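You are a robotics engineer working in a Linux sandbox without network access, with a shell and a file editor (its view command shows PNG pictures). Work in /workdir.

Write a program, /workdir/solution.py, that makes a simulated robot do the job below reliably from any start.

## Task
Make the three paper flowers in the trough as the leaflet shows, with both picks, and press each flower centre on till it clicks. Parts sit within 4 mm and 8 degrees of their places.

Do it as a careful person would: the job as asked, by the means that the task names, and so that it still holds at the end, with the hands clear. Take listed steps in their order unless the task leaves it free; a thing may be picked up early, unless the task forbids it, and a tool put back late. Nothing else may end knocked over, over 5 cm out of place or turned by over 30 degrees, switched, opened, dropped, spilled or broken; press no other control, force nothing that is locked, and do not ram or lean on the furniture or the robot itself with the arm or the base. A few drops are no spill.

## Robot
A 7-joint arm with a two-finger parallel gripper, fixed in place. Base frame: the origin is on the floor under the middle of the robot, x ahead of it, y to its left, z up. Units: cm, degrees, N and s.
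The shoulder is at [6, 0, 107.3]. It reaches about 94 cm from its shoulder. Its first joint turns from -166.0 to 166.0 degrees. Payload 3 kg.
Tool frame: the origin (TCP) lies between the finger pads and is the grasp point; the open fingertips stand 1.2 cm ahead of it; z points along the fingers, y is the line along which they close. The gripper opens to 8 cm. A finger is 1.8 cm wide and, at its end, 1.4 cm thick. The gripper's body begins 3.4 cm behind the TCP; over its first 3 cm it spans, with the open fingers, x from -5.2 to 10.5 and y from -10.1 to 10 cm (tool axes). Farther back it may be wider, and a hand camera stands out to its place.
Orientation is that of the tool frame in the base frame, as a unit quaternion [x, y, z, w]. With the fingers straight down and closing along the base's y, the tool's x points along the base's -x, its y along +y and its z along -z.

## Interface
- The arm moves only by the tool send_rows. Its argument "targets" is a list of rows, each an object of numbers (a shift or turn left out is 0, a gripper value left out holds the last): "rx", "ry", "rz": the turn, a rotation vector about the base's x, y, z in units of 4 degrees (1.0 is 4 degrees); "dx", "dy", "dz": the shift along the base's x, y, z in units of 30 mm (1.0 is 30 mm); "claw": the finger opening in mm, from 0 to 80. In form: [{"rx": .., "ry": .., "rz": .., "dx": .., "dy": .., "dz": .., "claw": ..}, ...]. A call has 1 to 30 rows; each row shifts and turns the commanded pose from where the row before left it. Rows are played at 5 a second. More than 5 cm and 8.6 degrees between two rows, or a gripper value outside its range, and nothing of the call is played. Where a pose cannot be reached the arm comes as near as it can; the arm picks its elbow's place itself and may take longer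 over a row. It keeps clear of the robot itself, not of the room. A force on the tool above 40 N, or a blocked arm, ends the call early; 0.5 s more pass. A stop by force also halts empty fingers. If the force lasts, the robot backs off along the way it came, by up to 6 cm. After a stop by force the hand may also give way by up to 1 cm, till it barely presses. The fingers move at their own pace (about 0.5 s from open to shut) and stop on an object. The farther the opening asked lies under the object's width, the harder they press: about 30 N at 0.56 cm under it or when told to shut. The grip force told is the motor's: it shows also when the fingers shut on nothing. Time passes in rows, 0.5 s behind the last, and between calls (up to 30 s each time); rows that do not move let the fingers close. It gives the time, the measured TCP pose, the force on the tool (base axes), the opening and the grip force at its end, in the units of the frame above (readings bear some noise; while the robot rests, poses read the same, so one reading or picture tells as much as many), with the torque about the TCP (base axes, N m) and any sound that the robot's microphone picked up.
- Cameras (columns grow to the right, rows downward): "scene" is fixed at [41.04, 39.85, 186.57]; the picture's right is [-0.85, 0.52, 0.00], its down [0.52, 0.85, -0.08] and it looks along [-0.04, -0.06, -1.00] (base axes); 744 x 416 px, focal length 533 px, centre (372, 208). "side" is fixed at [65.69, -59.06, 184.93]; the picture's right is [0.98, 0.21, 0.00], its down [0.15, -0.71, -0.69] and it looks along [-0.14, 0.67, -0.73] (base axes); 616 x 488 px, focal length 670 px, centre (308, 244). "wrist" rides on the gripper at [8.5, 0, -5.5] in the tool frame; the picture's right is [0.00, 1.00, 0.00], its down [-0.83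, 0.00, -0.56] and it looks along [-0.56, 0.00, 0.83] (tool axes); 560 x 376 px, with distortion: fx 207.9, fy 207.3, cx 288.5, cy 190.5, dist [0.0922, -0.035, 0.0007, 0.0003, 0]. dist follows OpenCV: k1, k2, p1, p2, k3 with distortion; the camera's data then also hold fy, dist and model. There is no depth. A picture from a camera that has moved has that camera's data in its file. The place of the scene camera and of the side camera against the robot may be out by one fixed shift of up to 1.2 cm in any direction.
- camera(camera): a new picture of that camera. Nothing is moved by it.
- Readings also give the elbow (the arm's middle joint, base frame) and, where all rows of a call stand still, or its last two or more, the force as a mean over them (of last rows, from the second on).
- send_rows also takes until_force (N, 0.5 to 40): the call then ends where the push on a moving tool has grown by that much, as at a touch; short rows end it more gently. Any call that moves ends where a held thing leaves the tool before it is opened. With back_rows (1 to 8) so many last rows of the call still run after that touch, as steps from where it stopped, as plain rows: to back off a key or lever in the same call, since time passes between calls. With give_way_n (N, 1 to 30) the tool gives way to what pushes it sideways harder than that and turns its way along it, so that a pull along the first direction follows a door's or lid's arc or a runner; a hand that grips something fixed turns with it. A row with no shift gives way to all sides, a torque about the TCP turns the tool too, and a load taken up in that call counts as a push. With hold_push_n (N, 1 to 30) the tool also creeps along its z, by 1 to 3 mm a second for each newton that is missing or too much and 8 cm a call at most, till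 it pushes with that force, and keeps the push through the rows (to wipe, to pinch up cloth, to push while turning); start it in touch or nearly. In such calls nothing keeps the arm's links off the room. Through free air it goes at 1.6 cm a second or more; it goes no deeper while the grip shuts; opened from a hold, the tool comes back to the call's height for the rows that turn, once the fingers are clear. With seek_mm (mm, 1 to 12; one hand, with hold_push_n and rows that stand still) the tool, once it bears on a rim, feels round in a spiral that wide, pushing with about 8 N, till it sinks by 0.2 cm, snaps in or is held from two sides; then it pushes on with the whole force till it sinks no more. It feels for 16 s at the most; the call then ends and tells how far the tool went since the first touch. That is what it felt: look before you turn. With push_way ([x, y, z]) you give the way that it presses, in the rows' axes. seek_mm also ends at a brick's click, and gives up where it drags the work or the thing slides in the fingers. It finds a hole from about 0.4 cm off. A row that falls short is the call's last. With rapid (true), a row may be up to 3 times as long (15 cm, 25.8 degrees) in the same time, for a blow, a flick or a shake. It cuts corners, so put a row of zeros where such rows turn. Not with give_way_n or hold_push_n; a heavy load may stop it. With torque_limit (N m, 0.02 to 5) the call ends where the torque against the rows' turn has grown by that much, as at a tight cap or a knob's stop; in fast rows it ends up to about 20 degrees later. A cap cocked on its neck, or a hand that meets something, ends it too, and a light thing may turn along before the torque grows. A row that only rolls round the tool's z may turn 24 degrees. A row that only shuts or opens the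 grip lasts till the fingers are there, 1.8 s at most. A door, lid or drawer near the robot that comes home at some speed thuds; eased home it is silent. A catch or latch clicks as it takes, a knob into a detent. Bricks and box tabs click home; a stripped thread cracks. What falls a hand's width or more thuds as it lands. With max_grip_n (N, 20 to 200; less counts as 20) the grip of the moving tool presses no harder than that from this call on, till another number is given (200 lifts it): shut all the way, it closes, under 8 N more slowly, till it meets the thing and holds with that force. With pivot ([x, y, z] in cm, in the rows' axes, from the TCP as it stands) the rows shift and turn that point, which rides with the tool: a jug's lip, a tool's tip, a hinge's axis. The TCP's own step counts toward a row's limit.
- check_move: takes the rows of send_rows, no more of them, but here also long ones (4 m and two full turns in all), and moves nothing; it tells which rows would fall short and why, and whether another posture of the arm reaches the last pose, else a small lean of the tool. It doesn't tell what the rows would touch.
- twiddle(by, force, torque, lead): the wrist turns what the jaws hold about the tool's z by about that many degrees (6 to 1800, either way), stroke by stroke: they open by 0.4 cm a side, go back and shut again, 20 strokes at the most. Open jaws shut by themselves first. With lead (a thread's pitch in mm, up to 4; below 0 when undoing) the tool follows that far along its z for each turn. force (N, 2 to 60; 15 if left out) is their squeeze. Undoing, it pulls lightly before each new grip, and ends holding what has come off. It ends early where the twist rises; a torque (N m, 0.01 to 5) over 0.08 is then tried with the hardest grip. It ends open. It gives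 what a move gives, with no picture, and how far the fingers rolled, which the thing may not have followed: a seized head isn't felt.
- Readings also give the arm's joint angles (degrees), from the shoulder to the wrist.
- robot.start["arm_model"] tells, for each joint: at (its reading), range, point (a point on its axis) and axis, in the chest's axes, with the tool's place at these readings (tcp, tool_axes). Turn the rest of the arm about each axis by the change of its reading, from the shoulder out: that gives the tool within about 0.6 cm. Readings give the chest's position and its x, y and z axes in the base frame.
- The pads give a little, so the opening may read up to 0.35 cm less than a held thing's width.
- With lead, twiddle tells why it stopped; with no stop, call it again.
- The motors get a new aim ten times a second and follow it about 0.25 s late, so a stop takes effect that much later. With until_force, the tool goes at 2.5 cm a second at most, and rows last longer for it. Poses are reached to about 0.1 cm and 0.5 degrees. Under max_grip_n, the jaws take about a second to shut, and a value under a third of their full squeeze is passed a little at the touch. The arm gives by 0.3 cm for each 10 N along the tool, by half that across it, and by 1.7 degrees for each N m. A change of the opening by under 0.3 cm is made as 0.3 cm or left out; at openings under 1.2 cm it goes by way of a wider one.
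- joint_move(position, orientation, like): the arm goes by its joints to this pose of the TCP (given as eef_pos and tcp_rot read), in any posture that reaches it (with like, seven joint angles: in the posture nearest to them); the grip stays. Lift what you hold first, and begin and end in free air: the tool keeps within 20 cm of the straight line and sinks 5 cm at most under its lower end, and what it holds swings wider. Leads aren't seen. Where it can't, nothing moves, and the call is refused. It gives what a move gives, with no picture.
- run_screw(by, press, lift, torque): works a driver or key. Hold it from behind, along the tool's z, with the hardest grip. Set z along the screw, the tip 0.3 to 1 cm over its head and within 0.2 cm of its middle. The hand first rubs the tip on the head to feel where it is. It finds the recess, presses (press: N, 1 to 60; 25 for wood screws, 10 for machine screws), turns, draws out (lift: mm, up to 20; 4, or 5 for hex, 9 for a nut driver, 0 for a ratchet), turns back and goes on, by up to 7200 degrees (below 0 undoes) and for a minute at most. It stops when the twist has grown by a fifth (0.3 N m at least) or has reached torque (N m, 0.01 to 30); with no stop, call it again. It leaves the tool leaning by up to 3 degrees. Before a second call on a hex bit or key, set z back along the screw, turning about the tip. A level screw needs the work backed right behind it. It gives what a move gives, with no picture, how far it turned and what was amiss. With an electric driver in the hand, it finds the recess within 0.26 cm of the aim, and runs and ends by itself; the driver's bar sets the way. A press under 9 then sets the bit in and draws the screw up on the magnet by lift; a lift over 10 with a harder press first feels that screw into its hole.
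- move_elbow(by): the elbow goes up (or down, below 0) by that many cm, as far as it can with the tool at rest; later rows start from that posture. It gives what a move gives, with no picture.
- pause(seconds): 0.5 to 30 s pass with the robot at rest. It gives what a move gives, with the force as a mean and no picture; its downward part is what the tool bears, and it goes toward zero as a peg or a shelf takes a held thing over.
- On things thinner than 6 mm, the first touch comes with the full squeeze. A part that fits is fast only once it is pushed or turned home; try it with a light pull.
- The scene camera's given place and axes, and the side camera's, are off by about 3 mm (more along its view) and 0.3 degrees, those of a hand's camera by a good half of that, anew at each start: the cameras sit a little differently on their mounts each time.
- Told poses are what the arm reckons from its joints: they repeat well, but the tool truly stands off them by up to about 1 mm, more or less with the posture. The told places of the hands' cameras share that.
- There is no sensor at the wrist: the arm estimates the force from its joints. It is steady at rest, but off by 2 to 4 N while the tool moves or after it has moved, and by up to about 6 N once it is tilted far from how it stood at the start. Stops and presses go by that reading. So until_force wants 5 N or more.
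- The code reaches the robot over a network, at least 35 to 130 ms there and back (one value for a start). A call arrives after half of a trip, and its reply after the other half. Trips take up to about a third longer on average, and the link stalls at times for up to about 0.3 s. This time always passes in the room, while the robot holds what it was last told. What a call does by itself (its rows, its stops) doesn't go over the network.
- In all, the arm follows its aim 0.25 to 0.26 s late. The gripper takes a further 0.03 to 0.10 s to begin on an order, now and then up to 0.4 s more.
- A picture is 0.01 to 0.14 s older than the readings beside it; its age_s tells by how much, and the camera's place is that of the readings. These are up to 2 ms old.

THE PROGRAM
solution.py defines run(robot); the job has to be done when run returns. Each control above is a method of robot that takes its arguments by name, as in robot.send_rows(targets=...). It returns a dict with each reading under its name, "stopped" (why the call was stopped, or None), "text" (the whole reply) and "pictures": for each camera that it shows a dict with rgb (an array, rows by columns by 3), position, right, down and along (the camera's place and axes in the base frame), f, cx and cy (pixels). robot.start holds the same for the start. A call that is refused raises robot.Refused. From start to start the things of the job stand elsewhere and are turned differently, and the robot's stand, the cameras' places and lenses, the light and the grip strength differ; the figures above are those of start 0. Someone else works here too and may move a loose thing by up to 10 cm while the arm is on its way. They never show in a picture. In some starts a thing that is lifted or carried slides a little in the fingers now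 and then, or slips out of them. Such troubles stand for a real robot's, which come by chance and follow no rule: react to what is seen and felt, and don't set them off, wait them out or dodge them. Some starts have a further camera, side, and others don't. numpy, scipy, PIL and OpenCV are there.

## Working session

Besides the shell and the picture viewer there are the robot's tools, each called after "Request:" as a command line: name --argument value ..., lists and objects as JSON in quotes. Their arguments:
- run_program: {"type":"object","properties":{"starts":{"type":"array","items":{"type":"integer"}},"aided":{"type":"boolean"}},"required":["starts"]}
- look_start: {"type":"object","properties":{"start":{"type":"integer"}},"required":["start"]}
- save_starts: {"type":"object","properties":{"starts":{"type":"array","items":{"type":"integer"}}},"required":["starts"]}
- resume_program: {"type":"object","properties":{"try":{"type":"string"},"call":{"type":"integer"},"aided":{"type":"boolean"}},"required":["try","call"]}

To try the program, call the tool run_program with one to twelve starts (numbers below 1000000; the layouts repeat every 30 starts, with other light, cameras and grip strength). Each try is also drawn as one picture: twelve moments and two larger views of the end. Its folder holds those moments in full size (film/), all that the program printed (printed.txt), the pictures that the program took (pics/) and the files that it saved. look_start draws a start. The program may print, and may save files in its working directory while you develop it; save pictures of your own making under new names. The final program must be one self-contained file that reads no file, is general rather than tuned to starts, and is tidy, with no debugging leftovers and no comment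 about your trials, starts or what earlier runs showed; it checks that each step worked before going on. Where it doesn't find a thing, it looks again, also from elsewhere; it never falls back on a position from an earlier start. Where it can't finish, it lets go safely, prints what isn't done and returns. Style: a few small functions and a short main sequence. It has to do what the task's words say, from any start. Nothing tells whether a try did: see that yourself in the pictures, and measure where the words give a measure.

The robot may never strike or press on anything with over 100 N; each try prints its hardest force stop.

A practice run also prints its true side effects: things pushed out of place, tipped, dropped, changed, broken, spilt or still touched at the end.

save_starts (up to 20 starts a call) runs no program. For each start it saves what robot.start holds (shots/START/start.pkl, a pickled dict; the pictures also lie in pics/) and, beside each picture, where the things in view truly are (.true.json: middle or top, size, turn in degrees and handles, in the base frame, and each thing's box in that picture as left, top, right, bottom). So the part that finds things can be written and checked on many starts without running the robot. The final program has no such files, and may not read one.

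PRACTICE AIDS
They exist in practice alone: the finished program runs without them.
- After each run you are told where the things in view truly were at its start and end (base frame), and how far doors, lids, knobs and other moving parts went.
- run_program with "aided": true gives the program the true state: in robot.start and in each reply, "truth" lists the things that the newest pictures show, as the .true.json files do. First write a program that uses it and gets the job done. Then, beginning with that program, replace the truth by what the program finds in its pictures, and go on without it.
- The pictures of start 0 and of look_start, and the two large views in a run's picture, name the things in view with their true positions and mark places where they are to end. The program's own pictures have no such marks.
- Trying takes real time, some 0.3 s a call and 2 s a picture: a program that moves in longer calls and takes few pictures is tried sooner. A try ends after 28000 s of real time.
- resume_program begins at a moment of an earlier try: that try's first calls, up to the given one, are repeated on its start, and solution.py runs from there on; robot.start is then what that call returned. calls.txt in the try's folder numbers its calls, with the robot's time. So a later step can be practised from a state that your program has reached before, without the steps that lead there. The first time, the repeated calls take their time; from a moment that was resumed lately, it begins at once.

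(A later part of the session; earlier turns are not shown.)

```bash
cd /workdir; cat src/a_geometry.py src/d_arm.py src/z_dev.py; cat lg.sh st.py
```

```text
"""Makes the three paper flowers and sets both picks, as the leaflet shows.

Every thing has a small model of convex pieces. Its pose is found by fitting the model's outline to
the wrist camera's pictures: on the table, in the hand and in its place. Units are cm and degrees.
"""
import copy
import itertools

import cv2
import numpy as np
from numpy.linalg import inv, norm
from scipy.spatial.transform import Rotation

TABLE, TRAY_FLOOR, PEG_TOP, OVER_ALL = 75.0, 75.5, 76.3, 90.5
SHOULDER = np.array([6.0, 0.0, 107.3])


class Trouble(Exception):
    """A step did not work out."""


# ---------------------------------------------------------------- poses (4 x 4 matrices)

def shift(x=0.0, y=0.0, z=0.0):
    pose = np.eye(4)
    pose[:3, 3] = x, y, z
    return pose


def turn(x=0.0, y=0.0, z=0.0):
    pose = np.eye(4)
    pose[:3, :3] = Rotation.from_rotvec([x, y, z], degrees=True).as_matrix()
    return pose


def turn_of(pose):
    return Rotation.from_matrix(pose[:3, :3]).as_rotvec(degrees=True)


def carry(pose, points):
    return np.asarray(points) @ pose[:3, :3].T + pose[:3, 3]


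def placed_at(pose, position):
    return shift(*(position - pose[:3, 3])) @ pose


def bearing(vector):
    return np.degrees(np.arctan2(vector[1], vector[0]))


def tilt_of(pose):
    return np.degrees(np.arccos(np.clip(pose[2, 2], -1, 1)))


def level(pose):
    return shift(*pose[:3, 3]) @ turn(z=bearing(pose[:3, 0]))


def hand_at(position, heading, lean=0.0):
    """Fingers down, the camera looking along the heading, the fingers tipped that way by lean."""
    return shift(*position) @ turn(z=heading) @ turn(y=180 - lean)


# ---------------------------------------------------------------- moving

def raised(pose, height):
    return shift(z=height) @ pose


def heading_of(pose):
    """Where the hand's camera looks, unwrapped into the range that the wrist can turn through."""
    away = bearing(pose[:3, 3] - SHOULDER)
    return away + (bearing(pose[:3, 1]) - 90 - away + 140) % 360 - 140


def path(start, end, step=3.0):
    """Poses that ease from start to end, turning the way that the wrist allows."""
    swing, way = heading_of(end) - heading_of(start), end[:3, 3] - start[:3, 3]
    rest = turn_of(end @ inv(turn(z=swing) @ start))
    count = int(max(norm(way) / step, (abs(swing) + norm(rest)) / 5)) + 1
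    return [placed_at(turn(*(t * rest)) @ turn(z=t * swing) @ start, start[:3, 3] + t * way)
            for t in (1 - np.cos(np.linspace(0, np.pi, count + 1)[1:])) / 2]


def strain(pose):
    """How awkward the arm finds a pose, by its stretch, its wrist's twist and the lean. Under 1.3 is easy."""
    away, along = pose[:3, 3] - SHOULDER, pose[:3, 2]
    outward = away * [1, 1, 0] - along * (away[:2] @ along[:2])
    stretch = norm(away - 20.7 * along - 8.8 * outward / norm(outward))
    lean = 180 - tilt_of(pose)
    twist = abs(heading_of(pose) - bearing(away) - 40) + min(lean, 25)
    return twist / 200 + 0.06 * max(twist - 110, 0) + max(stretch - 68, 0) ** 2 + 0.04 * lean


def clearance(boxes, others):
    """The least gap between two sets of boxes, each given by its eight corners (below 0 where they overlap)."""
    def gaps(first, second):
        axes = first[:, [4, 2, 1]] - first[:, :1]
        axes /= norm(axes, axis=2, keepdims=True)
        own, other = np.einsum('iak,ick->iac', axes, first), np.einsum('iak,jck->ijac', axes, second)
        return np.maximum(other.min(3) - own.max(2)[:, None], own.min(2)[:, None] - other.max(3)).max(2)
    return np.maximum(gaps(boxes, others), gaps(others, boxes).T).min()


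class Arm:
    """Moves the robot. aim is the pose last commanded, pose the one measured."""

    def __init__(self, robot):
        self.robot, self.mount_error = robot, np.zeros(3)
        self.take(robot.start, True)

    def take(self, reply, stopped):
        self.reply, self.gap = reply, reply['finger_gap']
        self.pose = shift(*reply['eef_pos'])
        self.pose[:3, :3] = Rotation.from_quat(reply['tcp_rot']).as_matrix()
        if stopped:
            self.aim = self.pose

    def rows_to(self, poses):
        """Rows through these poses, rounded as the robot rounds them, and the pose at which they end."""
        rows, aim = [], self.aim
        for pose in poses:
            step, swing = (pose - aim)[:3, 3].round(2), turn_of(pose @ inv(aim)).round(1)
            rows.append(dict(zip(('dx', 'dy', 'dz', 'rx', 'ry', 'rz'), np.r_[step / 3, swing / 4].tolist())))
            aim = placed_at(turn(*swing) @ aim, aim[:3, 3] + step)
        return rows, aim

    def reaches(self, pose):
        """Tells whether the arm can come down to this pose from above. The robot is asked where in doubt."""
        over = raised(pose, max(OVER_ALL + 4 - pose[2, 3], 0))
        if max(strain(pose), strain(over)) < 1.3:
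            return True
        poses = path(self.aim, over)
        rows = self.rows_to(poses[::len(poses) // 20 + 1] + [over, pose, raised(pose, -0.5)])[0]
        return 'would fall short' not in self.robot.check_move(targets=rows)

    def play(self, poses, gap=None, **options):
        """Sends rows through these poses; tells whether all were played."""
        for first in range(0, len(poses), 30):
            rows, self.aim = self.rows_to(poses[first:first + 30])
            if gap is not None:
                rows[0]['claw'] = float(np.clip(10 * gap, 0, 80))
            reply = self.robot.send_rows(targets=rows, **options)
            self.take(reply, reply['stopped'])
            note('rows', self, len(rows), gap, options)
            if reply['stopped']:
                return False
        return True

    def go(self, pose, gap=None, step=3.0, **options):
        """Moves through free air."""
        for _ in range(4):
            played = self.play(path(self.aim, pose, step), gap, **options)
            if played and norm((self.pose - pose)[:3, 3]) < 0.6:
                return
            if not played and 'left the tool' not in self.reply['stopped']:
                raise Trouble('the hand met something')
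            self.aim = self.pose
        raise Trouble('a pose is out of reach')

    def settle(self, pose):
        """Spirals in on a nearby pose, which frees the joints' friction and lands closer than a straight move."""
        spiral = [shift(*(0.025 * k * np.array([np.cos(2.1 * k), np.sin(2.1 * k)]))) @ pose for k in range(8, -1, -1)]
        for _ in range(3):
            if self.play(path(self.aim, pose)[:-1] + spiral) and norm((self.pose - pose)[:3, 3]) < 0.1:
                break
            self.aim = self.pose

    def jaws(self, gap, force=20):
        self.play([self.aim], gap, max_grip_n=force)

    def swing_to(self, pose):
        away = bearing(pose[:3, 3] - SHOULDER)
        self.take(self.robot.joint_move(position=pose[:3, 3].tolist(), like=[away, -30, 0, 140, 0, 65, away],
                                        orientation=Rotation.from_matrix(pose[:3, :3]).as_quat().tolist()), True)

    def look(self):
        view = View(self.robot.camera(camera='wrist')['pictures']['wrist'], self.gap, self.mount_error)
        note('look', view)
        return view




# ---- development only
import time, pickle
np.set_printoptions(suppress=True, linewidth=200, precision=2)
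LOG = open('log.txt', 'w'); STATE = dict(n=0, calls=0, pics=0, job=None, truth=[])
def say(*a): print(*a, file=LOG, flush=True)
def brief(p): return 'None' if p is None else f'{p[:3, 3]} yaw {bearing(p[:3, 0]):.1f} tilt {tilt_of(p):.1f}'
def picture(name, view, items, crop=True):
    im = cv2.resize(np.uint8((view.rgb * 200).clip(0, 255))[..., ::-1], None, fx=2, fy=2, interpolation=cv2.INTER_CUBIC).copy()
    for thing, pose in items:
        if pose is None: continue
        for pcs in [thing.pieces] + ([thing.marks] if thing.marks else []):
            for u in view.project(outline(view, pcs, pose, -9)[0]) * 2 + .5: cv2.circle(im, (int(round(u[0])), int(round(u[1]))), 0, (0, 0, 255), -1)
    cv2.imwrite(f"d{STATE['pics']:03d}_{name}.jpg", im, [cv2.IMWRITE_JPEG_QUALITY, 88])
def truth_of(thing, pose):
    key = {'ring': 'petal', 'leaves': 'leaf', 'racks': 'zz'}.get(thing.name.split()[-1], thing.name.split()[-1])
    if pose is None: return ''
    mid = carry(pose, thing.middle)
    c = [t for t in STATE['truth'] if key in t['name']]
    if not c: return ''
    t = min(c, key=lambda t: norm(np.array(t['centre']) - mid))
    if norm(np.array(t['centre']) - mid) > 3: return ''
    k = 360 / thing.turns if thing.turns else 1e-6
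    return f"| err {mid - t['centre']} yaw {(bearing(pose[:3, 0]) - t['yaw'] + k / 2) % k - k / 2:.1f} true tilt {t['tilt']}"
def note(what, *a):
    if what == 'rows':
        arm, n, gap, opt = a; r = arm.reply
        extra = [l[:110] for l in r['text'].split('\n') if not l.startswith(('clock', 'eef', 'tcp', 'contact', 'torque', 'finger_gap', 'gripper_f', 'joint', 'elbow', 'chest', 'mean'))]
        say(f"    #{STATE['calls']} t{r['clock']:.0f} n{n} {arm.pose[:3, 3]} h{heading_of(arm.pose):.0f} e{(arm.pose - arm.aim)[:3, 3]} F{r['contact_force']} gap {r['finger_gap']} {r['gripper_force']}", *extra)
    elif what == 'look': pass
    elif what == 'tray':
        if a[0] < .7: say('tray', f'{a[0]:.2f}', brief(a[1]))
    elif what == 'plan': say(f"#{STATE['calls']} PLAN", a[0].name, f'{a[1][0]:.2f}', None if a[1][1] is None else f'heading {heading_of(a[1][1]):.0f} lean {180 - tilt_of(a[1][1]):.0f}')
    elif what == 'table':
        j, v = a; T = [j.trough, j.leaflet, j.rack_tray, j.peg_tray]
        picture('table', v, [(t, t.pose) for t in T]); say('table', *[brief(t.pose) for t in T], j.arm.mount_error)
    elif what in ('trough', 'racks'):
        j, v, s, p = a; t = getattr(j, what); say(f" p{STATE['pics']}", what, f'{s:.2f}', brief(p), truth_of(t, p))
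        if what == 'trough' or s < .6: picture(what, v, [(t, p)])
    elif what in ('found', 'close', 'base', 'stem', 'check'):
        t, v, s, p = a; say(f" p{STATE['pics']}", what, t.name, f'{s:.2f}', brief(p), truth_of(t, p))
        j = STATE['job']
        if what in ('base', 'stem'): picture('place', v.hiding(v.hidden & False), [(t, p)] + ([(j.trough, j.trough.pose)] if what == 'stem' else []) + [(j.held, v.tool @ j.hold)] * (j.held is not None))
        elif what != 'found' or t.kind == 'centre': picture(what + '_' + t.name.replace(' ', '_'), v, [(t, p)])
    elif what == 'rest': say(f" p{STATE['pics']}", 'rest', a[0].name, f'{a[1]:.2f}', a[2][:3, 3], 'change', (a[2] - a[3])[:3, 3], truth_of(a[0], STATE['job'].arm.pose @ a[2]))
    elif what == 'held':
        t, v, s, h, old = a; say(f" p{STATE['pics']}", 'held', t.name, f'{s:.2f}', h[:3, 3], 'change', (h - old)[:3, 3], turn_of(h @ inv(old)), truth_of(t, v.tool @ h))
        picture('held', v, [(t, v.tool @ h)])
    else: say(what, *a)
class Spy:
    def __init__(s, robot): s.r, s.start, s.Refused = robot, robot.start, robot.Refused
    def __getattr__(s, name):
        def call(**k):
            r = getattr(s.r, name)(**k); STATE['calls'] += 1; STATE['pics'] += name == 'camera'
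            if r.get('truth'): STATE['truth'] = r['truth']
            return r
        return call
real_run, real_init = run, Job.__init__
def init(s, robot): real_init(s, robot); STATE['job'] = s
Job.__init__ = init
def run(robot):
    t = time.process_time()
    real_run(Spy(robot))
    print('calls', STATE['calls'], 'pics', STATE['pics'], 'cpu', round(time.process_time() - t), 'done', len(STATE['job'].done))
#!/bin/bash
# usage: lg.sh rundir [pattern]  : non-motion lines, plus motion lines that carry a message
grep -vE '^    #.*gap [0-9.]+ [0-9.]+$' runs/$1/log.txt | grep -E "${2:-.}" | cut -c1-${3:-170}
"""Summary of runs from their logs."""
import sys, glob, re, numpy as np
num = lambda s: np.array([float(x) for x in s.split()])
for d in sorted(sum([glob.glob('runs/' + a + '*') for a in sys.argv[1:]], [])):
    L = open(d + '/log.txt').read().split('\n')
    print(d, '|', ' '.join(l[5:].replace(' ', '_', 1) + ';' for l in L if l.startswith('sits') and (abs(float(l.split()[-1])) > 3 or abs(float(l.split()[-2])) > 0.2)))
    n = 0
    for l in L:
        m = re.search(r' held .*change \[([^\]]*)\] \[([^\]]*)\]', l)
        if 'crack' in l or 'thud' in l or 'left the tool' in l or l.startswith('TROUBLE') or (m and (abs(num(m.group(1))[2]) > 0.15 or abs(num(m.group(2))).max() > 3.5)):
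            n += 1
            if n < 9: print('   ', re.sub(r' +', ' ', re.sub(r'e\[.*gap|; the commanded.*', '', l.strip()))[:135])
```

View /workdir/start0/pics/000_scene.png

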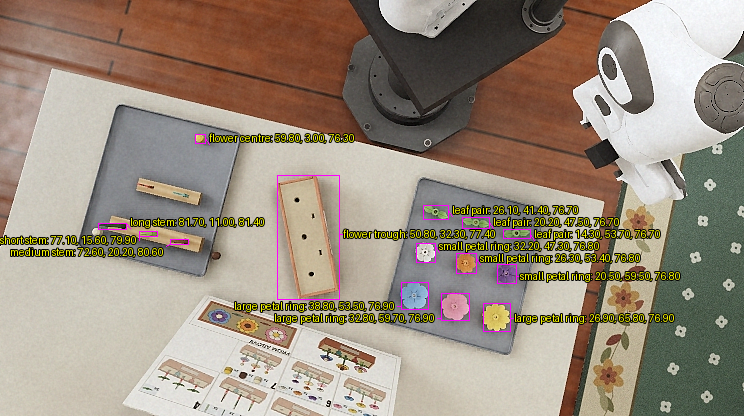

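```bash
cd /workdir; grep -n "PLAN" runs/036_start70/log.txt | tail -8; awk '/PLAN yellow centre/,/PLAN brown centre/' runs/036_start70/log.txt | cut -c1-190 | head -80
```

```text
515:#356 PLAN yellow ring 1.33 heading 125 lean 7
561:#387 PLAN blue ring 1.02 heading 161 lean 0
602:#419 PLAN white ring 1.24 heading 113 lean 0
657:#455 PLAN orange ring 0.95 heading 98 lean 0
704:#487 PLAN purple ring 1.03 heading 125 lean 0
776:#538 PLAN yellow centre 1.46 heading 59 lean 0
874:#612 PLAN brown centre 1.95 heading 90 lean 0
940:#664 PLAN cream centre 1.82 heading 46 lean 0
#538 PLAN yellow centre 1.46 heading 59 lean 0
    #539 t750 n3 [77.23 16.46 91.65] h47 e[-0.04  0.08 -0.05] F[0.4, -0.2, -1.6] gap 7.99 0.0
    #540 t752 n3 [69.57 18.29 91.71] h59 e[0.02 0.07 0.01] F[1.0, -0.7, -0.6] gap 5.58 0.1
    #541 t754 n4 [69.57 18.21 80.98] h59 e[ 0.02 -0.01 -0.08] F[0.9, -0.9, -1.2] gap 2.38 0.0
 p151 close yellow centre 0.97 [75.5  14.64 75.56] yaw -0.9 tilt 0.1 | err [-0.1   0.04  0.06] yaw 0.0 true tilt 0
    #543 t755 n3 [75.62 14.67 81.03] h59 e[ 0.05  0.03 -0.03] F[0.2, -1.0, 0.4] gap 2.38 0.0
    #544 t756 n1 [75.61 14.68 81.03] h59 e[ 0.04  0.04 -0.03] F[0.1, -1.1, 0.5] gap 2.38 0.0
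 p152 close yellow centre 0.98 [75.62 14.68 75.45] yaw -0.8 tilt 0.1 | err [ 0.02  0.08 -0.05] yaw -0.0 true tilt 0
    #546 t757 n1 [75.66 14.69 78.92] h59 e[ 0.05  0.01 -0.03] F[0.9, -1.0, -1.1] gap 2.38 0.0
    #547 t758 n3 [75.64 14.72 77.02] h59 e[0.03 0.04 0.07] F[0.5, -0.5, -1.0] gap 2.38 0.1
    #548 t761 n9 [75.61 14.77 76.95] h59 e[0.   0.09 0.  ] F[0.2, -0.4, -2.1] gap 2.38 0.0
    #549 t762 n1 [75.61 14.77 76.94] h59 e[ 0.    0.09 -0.01] F[0.1, -0.4, -2.2] gap 1.52 27.9
 p153 rest yellow centre 0.85 [ 0.09 -0.    1.49] change [ 0.02 -0.    0.  ] | err [-0.03 -0.02 -0.05] yaw -0.0 true tilt 0
    #551 t764 n4 [75.61 14.73 79.95] h59 e[0.   0.05 0.  ] F[2.1, -0.4, -2.7] gap 1.52 27.8
    #552 t766 n5 [75.62 14.7  92.04] h59 e[0.01 0.02 0.05] F[-0.7, 0.6, -1.4] gap 1.52 27.3
    #553 t768 n9 [58.17 34.87 92.01] h74 e[0.04 0.08 0.02] F[1.1, -0.2, 0.0] gap 1.52 27.1
    #554 t769 n1 [58.15 34.85 91.98] h74 e[0.02 0.06 0.01] F[0.8, 0.4, 0.1] gap 1.52 28.2
 p154 held yellow centre 0.89 [0.09 0.01 1.5 ] change [-0.    0.01  0.01] [-0.09  0.    0.1 ] | err [ 0.02  0.02 -0.06] yaw 0.0 true tilt 0
 p154 base trough 0.99 [56.38 33.71 75.06] yaw 179.8 tilt 0.0 | err [-0.02  0.01  0.07] yaw -0.2 true tilt 0
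 p154 stem light green stem 0.90 [63.94 33.12 77.04] yaw -179.8 tilt 0.5 | err [ 0.    0.04 -0.06] yaw -0.0 true tilt 0
    #556 t770 n2 [63.91 33.31 92.07] h74 e[0.02 0.06 0.07] F[-1.0, 0.5, -0.9] gap 1.52 27.4
    #557 t771 n2 [63.96 33.28 88.36] h74 e[0.07 0.03 0.02] F[0.6, 0.6, -0.9] gap 1.52 27.5
    #558 t774 n9 [63.93 33.31 88.33] h74 e[ 0.04  0.06 -0.01] F[0.2, 0.2, -1.8] gap 1.52 27.7
 p155 held yellow centre 0.85 [0.09 0.01 1.49] change [-0.    0.   -0.01] [0.01 0.   0.04] | err [ 0.    0.1  -0.02] yaw 0.0 true tilt 0
 p155 base trough 0.99 [56.36 33.71 75.06] yaw 179.8 tilt 0.0 | err [-0.04  0.01  0.08] yaw -0.2 true tilt 0
 p155 stem light green stem 0.92 [63.91 33.12 77.05] yaw -179.8 tilt 0.6 | err [-0.03  0.04 -0.05] yaw -0.0 true tilt 0
miss [-0.09 -0.15 -0.03] [-0.32  0.2   0.41]
    #560 t777 n9 [63.81 33.11 88.3 ] h74 e[ 0.01  0.01 -0.01] F[-0.3, -0.6, -2.1] gap 1.52 27.7
 p156 held yellow centre 0.81 [0.09 0.01 1.5 ] change [-0.    0.    0.01] [-0.01  0.01  0.02] | err [-0.02  0.07 -0.06] yaw -0.0 true tilt 0
 p156 base trough 0.99 [56.36 33.69 75.04] yaw 179.7 tilt 0.0 | err [-0.04 -0.01  0.06] yaw -0.3 true tilt 0
 p156 stem light green stem 1.00 [63.92 33.1  77.03] yaw -179.9 tilt 0.6 | err [-0.02  0.02 -0.07] yaw -0.0 true tilt 0
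miss [ 0.06  0.07 -0.01] [-0.29  0.19  0.4 ]
    #562 t780 n9 [63.85 33.22 88.27] h74 e[-0.01  0.05 -0.03] F[-0.5, -0.1, -3.0] gap 1.52 27.7
 p157 held yellow centre 0.78 [0.09 0.02 1.5 ] change [-0.  0.  0.] [0.03 0.   0.  ] | err [-0.08  0.09 -0.08] yaw -0.0 true tilt 0
 p157 base trough 0.99 [56.36 33.7  75.05] yaw 179.7 tilt 0.0 | err [-0.04 -0.    0.07] yaw -0.3 true tilt 0
 p157 stem light green stem 1.00 [63.92 33.11 77.04] yaw -179.9 tilt 0.7 | err [-0.03  0.03 -0.06] yaw 0.0 true tilt 0
miss [ 0.   -0.05  0.02] [-0.28  0.21  0.42]
    #564 t782 n9 [63.85 33.14 88.36] h74 e[-0.01  0.02  0.04] F[-0.6, -0.1, -1.7] gap 1.52 27.1
 p158 held yellow centre 0.78 [0.09 0.02 1.49] change [-0.   -0.   -0.01] [0.09 0.   0.  ] | err [-0.08  0.02 -0.09] yaw -0.0 true tilt 0
 p158 base trough 0.99 [56.36 33.7  75.06] yaw 179.7 tilt 0.0 | err [-0.04  0.    0.08] yaw -0.3 true tilt 0
 p158 stem light green stem 0.96 [63.91 33.11 77.05] yaw -179.9 tilt 0.7 | err [-0.04  0.03 -0.05] yaw 0.0 true tilt 0
miss [-0.01  0.01 -0.07] [-0.26  0.3   0.42]
    #566 t784 n5 [63.89 33.09 86.54] h74 e[ 0.04 -0.04  0.09] F[-0.8, -0.6, 2.3] gap 1.52 27.2
    #567 t785 n1 [63.92 33.19 86.53] h74 e[0.07 0.06 0.33] F[-0.9, -0.4, 5.0] gap 1.52 27.5
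    #568 t786 n1 [63.91 33.21 86.51] h74 e[0.06 0.08 0.56] F[-1.1, -0.5, 8.5] gap 1.52 27.7
    #569 t787 n1 [63.97 33.28 86.42] h74 e[0.12 0.15 0.72] F[-1.4, 0.1, 11.5] gap 1.52 27.3
    #570 t788 n1 [64.01 33.24 86.27] h74 e[0.16 0.11 0.82] F[-0.7, 0.3, 13.1] gap 1.52 27.7
    #571 t789 n1 [64.03 33.33 86.17] h74 e[0.18 0.2  0.97] F[-1.0, 0.5, 15.7] gap 1.53 28.0
    #572 t789 n1 [64.03 33.27 86.03] h74 e[0.18 0.14 1.08] F[-1.2, 0.9, 17.4] gap 1.51 26.7
    #573 t790 n1 [64.1  33.29 85.94] h74 e[0.25 0.16 1.24] F[-0.7, 0.8, 20.1] gap 1.5 26.8 heard: snap
    #574 t792 n4 [63.8  33.19 86.28] h74 e[-0.05  0.06  0.03] F[-0.5, -0.3, -1.6] gap 1.5 26.5
    #575 t793 n1 [63.92 33.2  86.28] h74 e[0.07 0.07 0.03] F[-1.1, -0.6, -1.9] gap 2.4 0.0
    #576 t795 n4 [63.84 33.2  89.27] h74 e[-0.01  0.07  0.02] F[-0.2, -0.1, -1.3] gap 2.4 0.1
    #577 t796 n1 [63.86 33.15 91.69] h74 e[ 0.01  0.02 -0.01] F[-0.2, -0.9, -0.5] gap 2.4 0.0
    #578 t798 n10 [62.01 32.17 93.02] h30 e[-0.01  0.06  0.02] F[1.6, 0.9, -0.7] gap 8.0 0.1
 p159 base trough 1.00 [56.34 33.63 75.09] yaw 179.7 tilt 0.0 | err [-0.06 -0.07  0.1 ] yaw -0.3 true tilt 0
 p159 stem light green stem 0.00 [63.9  33.04 77.07] yaw -179.9 tilt 0.7 | err [-0.05  0.05 -0.03] yaw -0.0 true tilt 0
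 p159 check yellow centre 0.92 [63.82 33.02 84.98] yaw 179.7 tilt 0.7 | err [-0.08  0.01 -0.12] yaw 0.0 true tilt 0
    #580 t799 n1 [62.03 32.05 93.02] h30 e[ 0.04 -0.01  0.02] F[1.5, 1.2, -1.1] gap 8.0 0.0
 p160 base trough 1.00 [56.3  33.65 75.07] yaw 179.6 tilt 0.0 | err [-0.1  -0.05  0.09] yaw -0.4 true tilt 0
 p160 stem light green stem 0.00 [63.85 33.05 77.06] yaw -180.0 tilt 0.7 | err [-0.1   0.06 -0.04] yaw -0.0 true tilt 0
 p160 check pink ring 0.80 [63.78 33.03 83.02] yaw 175.6 tilt 1.2 | err [-0.13  0.02 -0.  ] yaw -0.4 true tilt 2
sits yellow centre -0.09 -4.5
    #582 t802 n10 [70.49 31.19 91.69] h74 e[-0.02  0.02 -0.01] F[-0.4, -0.5, -1.3] gap 3.01 0.0
    #583 t803 n1 [70.49 31.18 90.54] h74 e[-0.02  0.01  0.04] F[0.2, -0.8, -1.0] gap 2.38 0.0
 p161 close yellow centre 0.98 [63.86 33.04 84.97] yaw 179.5 tilt 0.5 | err [-0.04  0.04 -0.13] yaw 0.0 true tilt 0
    #585 t806 n3 [63.89 33.05 90.5 ] h74 e[0.12 0.03 0.03] F[0.3, -0.2, -0.9] gap 2.38 0.1
    #586 t806 n1 [63.86 33.06 90.51] h74 e[0.09 0.04 0.04] F[0.1, -0.1, -0.8] gap 2.38 0.0
 p162 close yellow centre 1.00 [63.84 33.07 84.94] yaw 179.4 tilt 0.1 | err [-0.06  0.07 -0.16] yaw -0.0 true tilt 0
    #588 t808 n1 [63.89 33.03 88.42] h74 e[ 0.05 -0.04 -0.02] F[0.1, -0.4, -0.7] gap 2.38 0.1
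    #589 t809 n3 [63.92 33.03 86.48] h74 e[ 0.08 -0.04  0.04] F[0.8, -0.2, -1.0] gap 2.38 0.0
    #590 t812 n9 [63.91 33.08 86.41] h74 e[ 0.07  0.01 -0.03] F[0.0, -0.1, -0.6] gap 2.38 0.2
    #591 t813 n1 [63.91 33.08 86.41] h74 e[ 0.07  0.01 -0.03] F[0.0, -0.1, -0.6] gap 1.48 25.3
    #592 t815 n8 [63.94 33.07 86.42] h79 e[ 0.1  -0.   -0.02] F[-0.4, -0.5, -0.5] gap 1.48 25.3
    #593 t816 n1 [63.94 33.06 86.43] h79 e[ 0.1  -0.01 -0.01] F[-0.4, -0.3, -0.6] gap 2.39 0.2
    #594 t818 n4 [63.93 33.09 89.44] h79 e[0.09 0.02 0.  ] F[-0.3, -0.2, -0.5] gap 2.39 0.2
    #595 t819 n1 [63.92 33.03 91.72] h79 e[ 0.08 -0.04  0.02] F[-0.3, -1.3, -0.3] gap 2.39 0.1
    #596 t821 n10 [62.09 32.08 92.97] h29 e[ 0.05  0.04 -0.03] F[0.6, 0.0, -0.2] gap 7.99 0.1
 p163 base trough 0.99 [56.32 33.63 75.07] yaw 179.7 tilt 0.0 | err [-0.08 -0.07  0.08] yaw -0.3 true tilt 0
 p163 stem light green stem 0.00 [63.87 33.04 77.06] yaw -179.9 tilt 0.7 | err [-0.08 -0.05 -0.04] yaw 0.0 true tilt 0
```

```bash
cd /workdir; cat src/c_vision.py; ls runs/036_start70 | head -30; ls runs/036_start70/film
```

```text
# ---------------------------------------------------------------- seeing

MOUNT = shift(8.5, 0, -5.47) @ turn(y=-34) @ turn(z=90)
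FLAT = (1, 1, 0.05, 0.1, 0.1, 15)


def sample(image, uv):
    uv = np.float32(uv)
    return cv2.remap(np.float32(image), uv[..., 0], uv[..., 1], cv2.INTER_LINEAR, borderMode=cv2.BORDER_REPLICATE)


def grown(mask, pixels):
    return cv2.dilate(np.uint8(mask), cv2.getStructuringElement(cv2.MORPH_ELLIPSE, (2 * pixels + 1,) * 2)) > 0


def filled(polygons, size):
    mask = np.zeros(size, np.uint8)
    for uv in polygons:
        cv2.fillConvexPoly(mask, np.int32(cv2.convexHull(np.float32(uv)) * 16), 1, shift=4)
    return mask > 0


class View:
    """A wrist picture, straightened and colour-balanced, with the poses of the camera and the tool."""

    def __init__(self, picture, gap, mount_error):
        told = shift(*picture['position'])
        told[:3, :3] = np.transpose([picture['right'], picture['down'], picture['along']])
        self.tool = told @ inv(MOUNT)
        self.camera = self.tool @ shift(*mount_error) @ MOUNT
        self.lens = np.array([[picture['f'], 0, picture['cx']], [0, picture['fy'], picture['cy']], [0, 0, 1]])
        self.size = picture['rgb'].shape[:2]
        maps = cv2.initUndistortRectifyMap(self.lens, np.array(picture['dist']), None, self.lens, self.size[::-1], 5)
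        rgb = cv2.remap(np.float32(picture['rgb']), *maps, cv2.INTER_CUBIC).clip(1)
        self.hidden = grown(rgb.max(2) <= 1, 3) | grown(self.silhouette(hand_shape(gap)[:5], self.tool), 2)
        self.hidden[[0, -1]] = self.hidden[:, [0, -1]] = True
        grey = rgb[(rgb.min(2) > 0.78 * rgb.max(2)) & (rgb.max(2) < 252) & ~self.hidden]
        self.rgb = rgb / np.median(grey[grey[:, 1] >= np.percentile(grey[:, 1], 65)], axis=0)
        self.hsv = cv2.cvtColor(cv2.GaussianBlur(self.rgb, (0, 0), 0.7), cv2.COLOR_RGB2HSV)
        self.likenesses = {}

    def from_tool(self):
        """The same picture, for measuring in the tool frame. In the hand's shadow white looks grey."""
        view = copy.copy(self)
        view.camera, view.likenesses = inv(self.tool) @ self.camera, {'white': self.likeness(['grey'])}
        return view

    def hiding(self, mask):
        view = copy.copy(self)
        view.hidden = self.hidden | grown(mask, 2)
        return view

    def project(self, points):
        p = carry(inv(self.camera), points)
        return (p[..., :2] / np.maximum(p[..., 2:], 1)) @ self.lens[:2, :2] + self.lens[:2, 2]

    def at_height(self, uv, z):
        ray = self.camera[:3, :3] @ inv(self.lens) @ [*uv, 1]
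        return self.camera[:3, 3] + ray * (z - self.camera[2, 3]) / min(ray[2], -0.05)

    def scale(self, point):
        """Pixels for each cm at that point."""
        return self.lens[0, 0] / max(carry(inv(self.camera), point)[2], 4)

    def silhouette(self, pieces, pose):
        return filled([self.project(carry(pose, piece)) for piece in pieces], self.size)

    def likeness(self, colours):
        """How well each pixel matches one of these colours, from 0 to 1."""
        for colour in set(colours) - set(self.likenesses):
            hue, tolerance, s0, s1, v0, v1 = COLOURS[colour]
            h, s, v = cv2.split(self.hsv)
            off = [((h - hue + 180) % 360 - 180) / tolerance, (s - s.clip(s0, s1)) / (0.012 + 0.16 * s0),
                   (v - v.clip(v0, v1)) / 0.1]
            self.likenesses[colour] = np.exp(-np.square(off).sum(0) / 2)
        return np.max([self.likenesses[colour] for colour in colours], axis=0)


def outline(view, pieces, pose, above):
    """Points along the visible outline, in the base frame, with their outward normals in the picture."""
    points, normals = [], []
    for piece in pieces:
        corners = carry(pose, piece)
        uv = view.project(corners)
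        a = cv2.convexHull(np.float32(uv), returnPoints=False)[:, 0]
        b = np.roll(a, -1)
        length = norm(uv[b] - uv[a], axis=1) + 1e-9
        steps = np.interp(np.arange(0, length.sum(), 2), np.r_[0, length.cumsum()], np.arange(len(a) + 1))
        k = steps.astype(int) % len(a)
        points.append(corners[a[k]] + (steps % 1)[:, None] * (corners[b[k]] - corners[a[k]]))
        normals.append((uv[b] - uv[a])[k, ::-1] * [1, -1] / length[k, None])
    points, normals = np.vstack(points), np.vstack(normals)
    uv = view.project(points)[None]
    covered = sample(view.silhouette(pieces, pose), uv + 2 * normals)[0] + 9 * sample(view.hidden, uv)[0]
    free = (covered < 0.5) & (carry(inv(pose), points)[:, 2] > above)
    return points[free], normals[free]


def find_edges(view, colours, uv, normals, reach):
    """How far along each normal the thing's colour ends, in pixels, and how clear that edge is."""
    t = np.arange(-reach - 2.5, reach + 2.6, 0.5)
    at = uv[:, None] + normals[:, None] * t[:, None]
    aside = 0.8 * normals[:, None, ::-1] * [1, -1]
    rgb = sum(sample(view.rgb, at + k * aside) for k in (-1, 0, 1)) / 3
    step = norm(rgb[:, 4:] - rgb[:, :-4], axis=2)[:, 2:-2]
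    like = sample(view.likeness(colours), at)
    worth = (step * like[:, :-8] * (1 - 0.7 * like[:, 8:]))[:, 1:-1] * (1 - 0.5 * (t[5:-5] / reach) ** 2)
    worth *= (step[:, 1:-1] >= step[:, :-2]) & (step[:, 1:-1] >= step[:, 2:])
    i, k = np.arange(len(uv)), worth.argmax(1)
    a, b, c = step[i, k], step[i, k + 1], step[i, k + 2]
    return t[5:-5][k] + np.clip((c - a) / (8 * b - 4 * a - 4 * c + 1e-9), -0.5, 0.5), np.minimum(worth[i, k] / 0.05, 1)


def fit(thing, pose, views, spread, frame=None, above=-9, reaches=(8, 5, 3, 2, 1.5)):
    """Moves the pose till its outline lies on the edges seen; gives it and the share of the outline that does.

    spread is how far the pose may be off along and about the axes of frame. What lies lower on the thing
    than above is not used. A seventh unknown takes up how much blur widens the outline.
    """
    frame = shift(*pose[:3, 3]) if frame is None else frame
    stiffness = np.diag(1 / np.r_[spread[:3], np.radians(spread[3:]), 0.25] ** 2)
    layers = [(thing.pieces, thing.colours)] + ([(thing.marks, ['dark'])] if thing.marks else [])
    change, moved = np.zeros(7), pose
    for reach in reaches:
        slopes, misses, clear = [np.zeros((0, 7))], [[]], [[]]
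        for view, (pieces, colours) in itertools.product(views, layers):
            points, normals = outline(view, pieces, moved, above)
            if len(points):
                miss, clearness = find_edges(view, colours, view.project(points), normals, reach)
                p = carry(inv(view.camera), points)
                pull = np.c_[normals, -(normals * p[:, :2]).sum(1) / p[:, 2]] * view.lens[0, 0] / p[:, 2:]
                pull = pull @ view.camera[:3, :3].T @ frame[:3, :3]
                slopes.append(np.c_[pull, np.cross(carry(inv(frame), points) - change[:3], pull), np.ones(len(p))])
                misses.append(miss - change[6])
                clear.append(clearness)
        slopes, misses, clear = map(np.concatenate, (slopes, misses, clear))
        step = np.zeros(7)
        for softness in reach, reach / 2, reach / 3:
            weighted = slopes.T * clear / (1 + ((misses - slopes @ step) / softness) ** 2) ** 2
            step = np.linalg.solve(weighted @ slopes + stiffness, weighted @ misses - stiffness @ change)
        change += step
        moved = frame @ shift(*change[:3]) @ turn(*np.degrees(change[3:6])) @ inv(frame) @ pose
    return moved, np.sum(clear * (abs(misses - slopes @ step) < 1)) / max(len(clear), 10)


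def best_fit(thing, poses, views, spread, enough=0.8, favour=0.0, **options):
    """The fit from the first of these poses, unless that is not good enough and another is better by favour."""
    first = fit(thing, poses[0], views, spread, **options)
    others = [fit(thing, pose, views, spread, **options) for pose in poses[1:] if first[1] < enough]
    return max([first] + [other for other in others if other[1] > first[1] + favour], key=lambda result: result[1])


def seen_share(view, thing, pose, above=-9):
    return fit(thing, pose, [view], (0.05,) * 6, above=above, reaches=(2, 1.5))[1]


def slide(view, thing, pose, radius, ignore=False):
    """Shifts the pose sideways to where its silhouette best covers the thing's colour; gives a score too."""
    middle = carry(pose, thing.middle)
    polygons = [view.project(carry(pose, piece)) for piece in thing.pieces]
    band, reach = int(np.clip(0.6 * view.scale(middle), 3, 8)), int(radius * view.scale(middle)) + 1
    corner = np.floor(np.vstack(polygons).min(0)) - band - 1
    size = np.int32(np.vstack(polygons).max(0) - corner) + band + 2
    if size.max() > 900:
        return 0.0, pose
    inside = filled([uv - corner for uv in polygons], size[::-1])
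    around = grown(inside, band) & ~grown(inside, 1)
    like = np.float32(np.where(view.hidden | ignore, 0.2, view.likeness(thing.colours)))
    window = cv2.warpAffine(like, np.c_[np.eye(2), reach - corner], size + 2 * reach, borderValue=0.2)
    scores = cv2.matchTemplate(window, np.float32(inside / max(inside.sum(), 1) - around / around.sum()), cv2.TM_CCORR)
    _, score, _, best = cv2.minMaxLoc(scores)
    return score, shift(*(view.at_height(view.project(middle) + best - reach, middle[2]) - middle)) @ pose


def merit(view, thing, pose, share, ignore=False):
    """How well the thing matches at this pose, by its edges, its colour and its dark marks: 0 to 1."""
    score = share * slide(view, thing, pose, 0, ignore)[0]
    if thing.marks:
        spots = view.project(carry(pose, [mark.mean(0) for mark in thing.marks]))
        score *= np.clip(1.4 - 1.2 * sample(view.hsv[..., 2], spots[None]).mean(), 0.1, 1)
    return score


def find(view, thing, rests, near, radius, spread, ignore=False):
    """The best match within radius of near, for the thing resting in one of these ways: (merit, pose)."""
    height = np.mean([carry(rest, thing.middle)[2] for rest in rests])
    blur = max(np.sort(thing.size)[1] * view.scale([*near[:2], height]) / 3, 1.5)
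    like = np.float32(view.likeness(thing.colours) * ~(view.hidden | ignore))
    blobs = cv2.GaussianBlur(like, (0, 0), blur) - 0.7 * cv2.GaussianBlur(like, (0, 0), 2.5 * blur)
    peaks = np.argwhere((blobs == cv2.dilate(blobs, np.ones((int(3 * blur),) * 2))) & (blobs > 0.03))
    spots = [view.at_height((u, v), height) for v, u in sorted(peaks, key=lambda peak: -blobs[tuple(peak)])]
    matches = []
    for spot in [spot for spot in spots if norm(spot[:2] - near[:2]) < radius][:8]:
        for reach in thing.size.max() / 2, thing.size.max() / 5:
            poses = [shift(*(spot - carry(rest, thing.middle))[:2]) @ rest for rest in rests]
            tries = sorted((slide(view, thing, pose, reach, ignore) for pose in poses), key=lambda t: -t[0])
            spot = carry(tries[0][1], thing.middle)
        matches += tries[:2]
    results = [(0.0, None)]
    for _, pose in sorted(matches, key=lambda match: -match[0])[:6]:
        pose, share = fit(thing, pose, [view], spread)
        results.append((merit(view, thing, pose, share, ignore), pose))
    return max(results, key=lambda result: result[0])


def locate(part, views, near, radius):
    """The best match for a part that may stand or lie at any height, from two pictures: (merit, pose)."""
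    tilt, results = 1 if part.kind == 'centre' else 10, [(0.0, None)]
    for view, rests, colours in itertools.product(views, part.rests(), {(part.colours[0],), tuple(part.colours)}):
        thing = Thing(part.name, colours, part.pieces, part.turns)
        pose = find(view, thing, rests, near, radius, FLAT)[1]
        if pose is not None:
            middle = carry(pose, part.middle)
            poses = [shift(*(view.at_height(view.project(middle), middle[2] + z) - middle)) @ pose
                     for z in np.arange(0, 5, 0.8)]
            pose, share = best_fit(part, poses, views, (1, 1, 1, tilt, tilt, 15), frame=shift(*middle))
            if carry(pose, np.vstack(part.pieces))[:, 2].min() > TABLE - 0.6:
                results.append((np.mean([merit(other, thing, pose, share) for other in views]), pose))
    return max(results, key=lambda result: result[0])


def find_trays(view):
    """The poses of the trays, each begun from the rectangle round a large slate-coloured patch."""
    mask = cv2.morphologyEx(np.uint8((view.likeness(['slate']) > 0.4) & ~view.hidden), cv2.MORPH_OPEN, np.ones((3, 3)))
    borders = cv2.findContours(mask, cv2.RETR_EXTERNAL, cv2.CHAIN_APPROX_SIMPLE)[0]
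    boxes = [cv2.minAreaRect(np.float32([view.at_height(uv, TABLE + 0.9)[:2] for uv in border[:, 0]]))
             for border in borders if cv2.contourArea(border) > 900]
    tray, poses = make_tray(), []
    for middle, _, angle in [rectangle for rectangle in boxes if 18 < min(rectangle[1]) and max(rectangle[1]) < 36]:
        starts = [shift(*middle, TABLE) @ turn(z=angle + spin) @ shift(x, y)
                  for x, y in ((0, 0), (0, 2), (0, -2), (2, 0), (-2, 0)) for spin in (0, 90)]
        pose, share = best_fit(tray, starts, [view], FLAT)
        note('tray', share, pose)
        poses += [level(pose)] * int(share > 0.55)
    return poses


def mount_error(view, gap):
    """How far the camera sits off its told place, from where it sees the dark fingertips."""
    tips = Thing('fingertips', ['dark'], spun(box((-0.96, 0.96), (gap / 2, gap / 2 + 0.88), (-0.46, 0.9)), 2), 2)
    view.hidden = view.silhouette([box((-0.9, 0.9), (-gap / 2 - 0.1, gap / 2 + 0.1), (-0.4, 0.85))], view.tool)
    pose, share = fit(tips, view.tool, [view], (0.3,) * 3 + (0.01,) * 3, view.tool, reaches=(10, 7, 5, 3, 2, 1.5))
    return -(inv(view.tool) @ pose)[:3, 3], share


calls.txt
d002_table.jpg
d003_trough.jpg
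d005_close_red_pick.jpg
d006_close_red_pick.jpg
d008_held.jpg
d008_place.jpg
d009_held.jpg
d009_place.jpg
d010_held.jpg
d010_place.jpg
d011_held.jpg
d011_place.jpg
d012_held.jpg
d012_place.jpg
d013_check_red_pick.jpg
d013_place.jpg
d015_close_teal_pick.jpg
d016_close_teal_pick.jpg
d018_held.jpg
d018_place.jpg
d019_held.jpg
d019_place.jpg
d020_held.jpg
d020_place.jpg
d021_check_teal_pick.jpg
d021_place.jpg
d023_close_dark_green_stem.jpg
d024_close_dark_green_stem.jpg
d026_held.jpg
00_0s.png
01_36s.png
02_71s.png
03_108s.png
04_153s.png
05_215s.png
06_337s.png
07_472s.png
08_618s.png
09_725s.png
10_852s.png
11_972s.png
```

```bash
cd /workdir; for d in runs/036_* runs/034_*; do echo -n "$d: "; grep -E "snap|click" $d/log.txt | sed -E 's/.*F\[[^,]*, [^,]*, ([^]]*)\].*/\1/' | cut -c1-28 | tr '\n' ' '; echo; done; grep -B12 -A25 "did not click" runs/036_start71/log.txt | cut -c1-150 | head -60
```

```text
runs/036_start61: 
runs/036_start70: 20.1 12.5 11.4 
runs/036_start71: TROUBLE the centre did not c 17.2 25.4 22.2 
runs/036_start72: 19.1 18.1 21.1 
runs/036_start73: 8.9 18.7 21.6 
runs/036_start74: 20.5 9.2 22.6 
runs/036_start75: 17.9 23.1 18.2 
runs/036_start77: 
runs/036_start78: 
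runs/036_start80: 13.2 13.2 19.5 
runs/034_start0: 15.4 20.7 16.0 
runs/034_start16: 15.6 6.5 8.2 
runs/034_start19: 
runs/034_start21: 
runs/034_start3: 
runs/034_start9: 8.0 10.0 12.2 
 p146 base trough 0.99 [61.96 -2.72 75.04] yaw 137.4 tilt 0.0 | err [-0.14 -0.02  0.06] yaw 0.4 true tilt 0
 p146 stem light green stem 0.90 [67.08 -8.23 77.13] yaw 137.6 tilt 0.5 | err [-0.14 -0.07  0.03] yaw 0.0 true tilt 0
miss [-0.02 -0.01  0.02] [-0.43  0.25  0.34]
    #523 t723 n5 [67.07 -8.36 86.62] h47 e[ 0.03 -0.07  0.  ] F[-0.6, 1.1, 1.5] gap 1.5 28.9
    #524 t724 n1 [67.11 -8.36 86.58] h47 e[ 0.07 -0.07  0.21] F[-0.7, 0.9, 4.1] gap 1.5 28.9
    #525 t725 n1 [67.18 -8.38 86.56] h47 e[ 0.14 -0.09  0.44] F[-1.4, 1.0, 8.0] gap 1.5 28.4
    #526 t726 n1 [67.24 -8.36 86.5 ] h47 e[ 0.2  -0.07  0.63] F[-1.3, 1.3, 12.2] gap 1.5 28.7
    #527 t726 n1 [67.32 -8.39 86.34] h47 e[ 0.28 -0.1   0.72] F[-0.9, 1.2, 12.5] gap 1.47 27.3
    #528 t727 n1 [67.37 -8.36 86.26] h47 e[ 0.33 -0.07  0.89] F[-0.6, 0.7, 16.0] gap 1.46 26.5
    #529 t728 n1 [67.39 -8.36 86.21] h47 e[ 0.35 -0.07  1.09] F[-0.9, 0.7, 18.8] gap 1.46 26.8
    #530 t729 n1 [67.39 -8.38 86.1 ] h47 e[ 0.35 -0.09  1.23] F[-0.9, 0.8, 22.5] gap 1.47 27.4
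    #531 t730 n4 [67.05 -8.3  86.62] h47 e[ 0.01 -0.01  0.  ] F[0.0, 1.1, -1.2] gap 1.46 26.8
TROUBLE the centre did not click
 p147 held yellow centre 0.85 [ 0.   -0.02  1.05] change [-0.   -0.   -0.47] [ 0.05 -0.   -0.04] | err [-0.08 -0.03 -0.02] yaw 0.0 true tilt 1
    #533 t732 n6 [67.06 -8.34 94.47] h47 e[ 0.02 -0.05 -0.03] F[-0.7, 1.3, -1.8] gap 1.46 27.3
    #534 t736 n12 [ 56.47 -41.51  91.7 ] h0 e[ 0.03 -0.01  0.  ] F[-0.7, 2.7, 0.6] gap 1.46 26.8
    #535 t737 n5 [ 56.47 -41.55  78.74] h-0 e[ 0.03 -0.05 -0.06] F[-0.6, 0.3, 1.3] gap 1.46 26.8
    #536 t740 n7 [ 56.49 -41.57  76.85] h-0 e[ 0.05 -0.07  0.05] F[-0.3, 1.0, 1.3] gap 1.46 27.3
    #537 t740 n1 [ 56.49 -41.58  76.85] h-0 e[ 0.05 -0.08  0.05] F[-0.2, 1.0, 1.3] gap 2.46 0.1
    #538 t742 n4 [ 56.46 -41.57  79.82] h-0 e[ 0.02 -0.07  0.02] F[-0.3, -0.2, -0.3] gap 2.46 0.0
    #539 t744 n4 [ 56.46 -41.52  91.74] h-0 e[ 0.02 -0.02  0.04] F[-0.7, 0.6, -0.5] gap 2.46 0.1
    #540 t747 n15 [ 55.76 -38.73  94.96] h-74 e[ 0.06 -0.01 -0.04] F[-0.5, -0.2, -1.5] gap 7.99 0.1
    #542 t751 n14 [ 53.53 -41.42  94.97] h-5 e[-0.   -0.07 -0.03] F[-0.2, 1.0, -0.1] gap 7.99 0.0
 p149 found yellow centre 0.81 [ 56.34 -41.57  75.45] yaw 0.8 tilt 0.0 | err [-0.16  0.03 -0.05] yaw 0.0 true tilt 0
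 p149 found brown centre 0.09 [ 41.63 -31.16  76.1 ] yaw 2.5 tilt 90.0 
 p149 found cream centre 0.54 [ 67.48 -41.18  75.51] yaw 0.6 tilt 0.0 
    #544 t758 n15 [ 57.02 -43.89  91.67] h-75 e[ 0.03  0.02 -0.03] F[-1.3, 0.7, 0.7] gap 7.99 0.1
    #545 t759 n3 [ 57.   -43.98  83.09] h-75 e[ 0.01 -0.07  0.09] F[-0.4, 0.4, 0.6] gap 7.99 0.0
    #547 t761 n3 [ 57.   -43.93  91.74] h-75 e[ 0.01 -0.02  0.04] F[-0.9, 0.3, -0.9] gap 7.99 0.0
    #548 t764 n15 [ 58.82 -41.79  91.7 ] h-5 e[ 0.06 -0.03  0.  ] F[-0.7, -0.4, 0.5] gap 7.99 0.1
    #549 t766 n3 [ 58.83 -41.81  83.03] h-5 e[ 0.07 -0.05  0.03] F[-0.8, 0.3, 1.3] gap 7.99 0.1
 p151 close yellow centre 1.00 [ 56.33 -41.56  75.46] yaw 2.4 tilt 0.2 | err [-0.18  0.04 -0.04] yaw -0.0 true tilt 0
#550 PLAN yellow centre 1.38 heading 2 lean 0
    #551 t769 n3 [ 58.77 -41.79  91.73] h-5 e[ 0.01 -0.03  0.03] F[-0.4, 1.3, -0.3] gap 7.99 0.1
    #552 t770 n3 [ 56.05 -34.57  91.71] h2 e[0.02 0.   0.01] F[-1.0, -0.6, -0.7] gap 5.0 0.0
    #553 t772 n4 [ 56.11 -34.63  80.98] h2 e[ 0.08 -0.06  0.02] F[-0.6, 0.9, 0.7] gap 2.5 0.0
 p152 close yellow centre 0.96 [ 56.33 -41.52  75.46] yaw 2.1 tilt 0.1 | err [-0.17  0.08 -0.04] yaw -0.0 true tilt 0
    #555 t773 n3 [ 56.33 -41.61  80.96] h2 e[ 0.01 -0.05  0.  ] F[-0.6, 0.9, 0.4] gap 2.5 0.0
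```

```bash
cd /workdir; sed -n 262,292p src/e_job.py; cat from.sh exp.sh build.sh; cat tmp/plan_t.py
```

```text
        """Looks at the part from the side and from just above, goes down to it and closes the jaws."""
        arm, views, lying = self.arm, [], tilt_of(part.pose) > 50
        hand, above = raised(part.pose @ grasp, 4), -9 if lying else {'pick': 2.5, 'stem': 5.2}.get(part.kind, -9)
        aside, over = self.beside(hand)
        self.travel(aside, part.width + 0.8 + 1.5 * (part.kind in ('stem', 'leaves')))
        for stops in (), (over, hand):
            for stop in stops:
                arm.go(stop)
            views.append(arm.look())
            pose, share = fit(part, part.pose, views, (0.4, 0.4, 0.2 if stops else 0.01, 1, 1, 5), above=above)
            note('close', part, views[-1], share, pose)
            if share < 0.35 or seen_share(views[-1], part, pose, above) < 0.25:
                part.put(None)
                raise Trouble(f'the {part.name} is no longer where it was')
            part.put_loose(pose)
        hand = part.pose @ grasp
        arm.go(raised(hand, 2), part.width + 0.8)
        arm.go(raised(hand, 0.5 * lying), step=1, until_force=12)
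        arm.settle(raised(hand, 0.5 * lying))
        if lying:
            arm.play(path(arm.aim, hand, 0.08), until_force=5)
        if part.kind == 'ring':
            self.pinch(part)
        else:
            arm.jaws(part.width - 1.2, 30 if part.kind == 'centre' else 20)

    def pinch(self, ring):
        """Closes on the petal tips a little farther each time, until they are felt. A hard grip would crack them."""
        arm, gap = self.arm, ring.width - ring.squeeze
        for _ in range(9):
            arm.jaws(gap)
#!/bin/bash
# usage: from.sh DONE UNTIL
cd /workdir; ./exp.sh tmp/e_from.py; echo "DONE, UNTIL, FLIP = $1, $2, 0" >> solution.py
#!/bin/bash
# usage: exp.sh file : core + dev logging + experiment's own run()
cd /workdir; ./build.sh >/dev/null; cat $1 >> solution.py; python3 -m py_compile solution.py
#!/bin/bash
cd /workdir
cat src/a_geometry.py src/b_things.py src/c_vision.py src/d_arm.py src/e_job.py > core.py
if [ "$1" = final ]; then grep -v '^ *note(' core.py > solution.py; else cat core.py src/z_dev.py > solution.py; fi
printf '\n\ndef note(*a): pass\n' >> core.py
python3 -m py_compile solution.py && wc -l solution.py
import sys; sys.path.insert(0,'.')
from core import *
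import core, pickle, time
from truth import start
np.set_printoptions(suppress=True,precision=1)
C={0:[(157,249),(214,112),(64,106)],1:[(329,154),(468,179),(348,89)],2:[(605,152),(777,190),(615,81)],3:[(833,96),(981,170),(934,46)],4:[(1158,194),(1282,258),(1126,201)],
5:[(1441,135),(1510,187),(1472,182)],6:[(68,391),(212,433),(101,332)],7:[(341,450),(464,488),(360,435)],8:[(647,356),(735,400),(648,459)],9:[(885,411),(983,410),(872,349)],10:[(1194,452),(1237,408),(1207,398)],
11:[(1416,445),(1521,332),(1419,394)],12:[(91,699),(205,717),(176,741)],13:[(325,759),(454,766),(328,646)],14:[(597,705),(772,757),(652,711)],15:[(909,774),(943,792),(961,753)],16:[(1168,623),None,(1205,728)],
17:[(1487,756),(1521,763),(1450,676)],18:[(127,1043),(198,884),(59,1009)],19:[(319,922),(461,962),(387,985)],20:[(587,943),(745,999),(662,877)],21:[(955,837),(993,1048),(858,991)],22:[(1142,967),(1243,934),(1121,911)],
23:[(1453,990),(1546,1008),(1382,997)],24:[(167,1299),(197,1220),(68,1253)],25:[(356,1224),(489,1187),(398,1244)],26:[(607,1257),None,(675,1238)],27:[(940,1296),(997,1151),(907,1301)],28:[(1133,1182),(1262,1233),(1145,1238)],29:[(1472,1259),(1510,1295),(1447,1299)]}
L=pickle.load(open('tmp/lay.pkl','rb'))
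class R:
    n=0
    def __init__(s,st): s.start=st
    def check_move(s,targets): R.n+=1; return {}
def leaflet(job,st,mid):
    p=dict(st['pictures']['scene']); p['fy']=p['f']; p['dist']=[0]*5
    v=View(p,8,np.zeros(3)); v.hidden[:]=False
    rests=[shift(z=TABLE)@turn(z=bearing(mid)-a)@turn(x=59.3) for a in range(30,151,10)]
    return find(v,job.leaflet,rests,mid,45,FLAT,job.mask(v,[job.trough,job.racks]))
def make(s):
    st=start(s); job=Job(R(st)); d=L[s]
    job.racks.put(d['racks']); job.rack_tray.put(d['racks']); job.trough.put(d['trough'])
    if 'leaflet' not in d: d['leaflet']=leaflet(job,st,d['trough'][:3,3])
    job.leaflet.put(d['leaflet'][1])
    xy=[None if c is None else np.array([(c[0]-s%6*264)/6-22,(c[1]-s//6*264)/6-28,0]) for c in C[s]]
    off=(carry(inv(d['racks']),d['yellow']['centre'])-xy[0])*[1,1,0] if d['yellow'] else 0
    for p,c in zip(job.parts[-3:],xy):
        if c is not None:
            c=c+off; c[2]=0.5*(abs(c[0])<13 and abs(c[1])<15); p.put(d['racks']@shift(*c))
    if s==21: p=job.parts[-3]; p.put(shift(*d['yellow']['centre'])@turn(z=A21)@turn(x=90)@shift(z=-0.8))
    return job
A21=164
if __name__=='__main__':
  core.note=lambda w,*a: out.append('%.1f%s'%(a[1][0],'' if a[1][1] is None else '/%d'%round(180-tilt_of(a[1][1])))) if w=='plan' else None
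  for s in map(int,sys.argv[1:]):
    job=make(s); out=[]; t=time.time(); R.n=0
    for p in job.parts:
        if p.kind=='centre' and p.local is not None:
            if job.plan_grasp(p) is None:
                job.tray_place=L[s]['racks'][:3,3]; job.travel=job.arm.go=job.arm.jaws=lambda *a,**k: None
                try: job.make_room(p); out.append('moved'+str(job.racks.pose[:2,3]-job.tray_place[:2]))
                except Trouble: out.append('FAIL')
        p.put(p.base.pose@p.seat,p.base)
    print(s,'%.2f'%L[s]['leaflet'][0],out,R.n,'%.0fs'%(time.time()-t))
  pickle.dump(L,open('tmp/lay.pkl','wb'))
```

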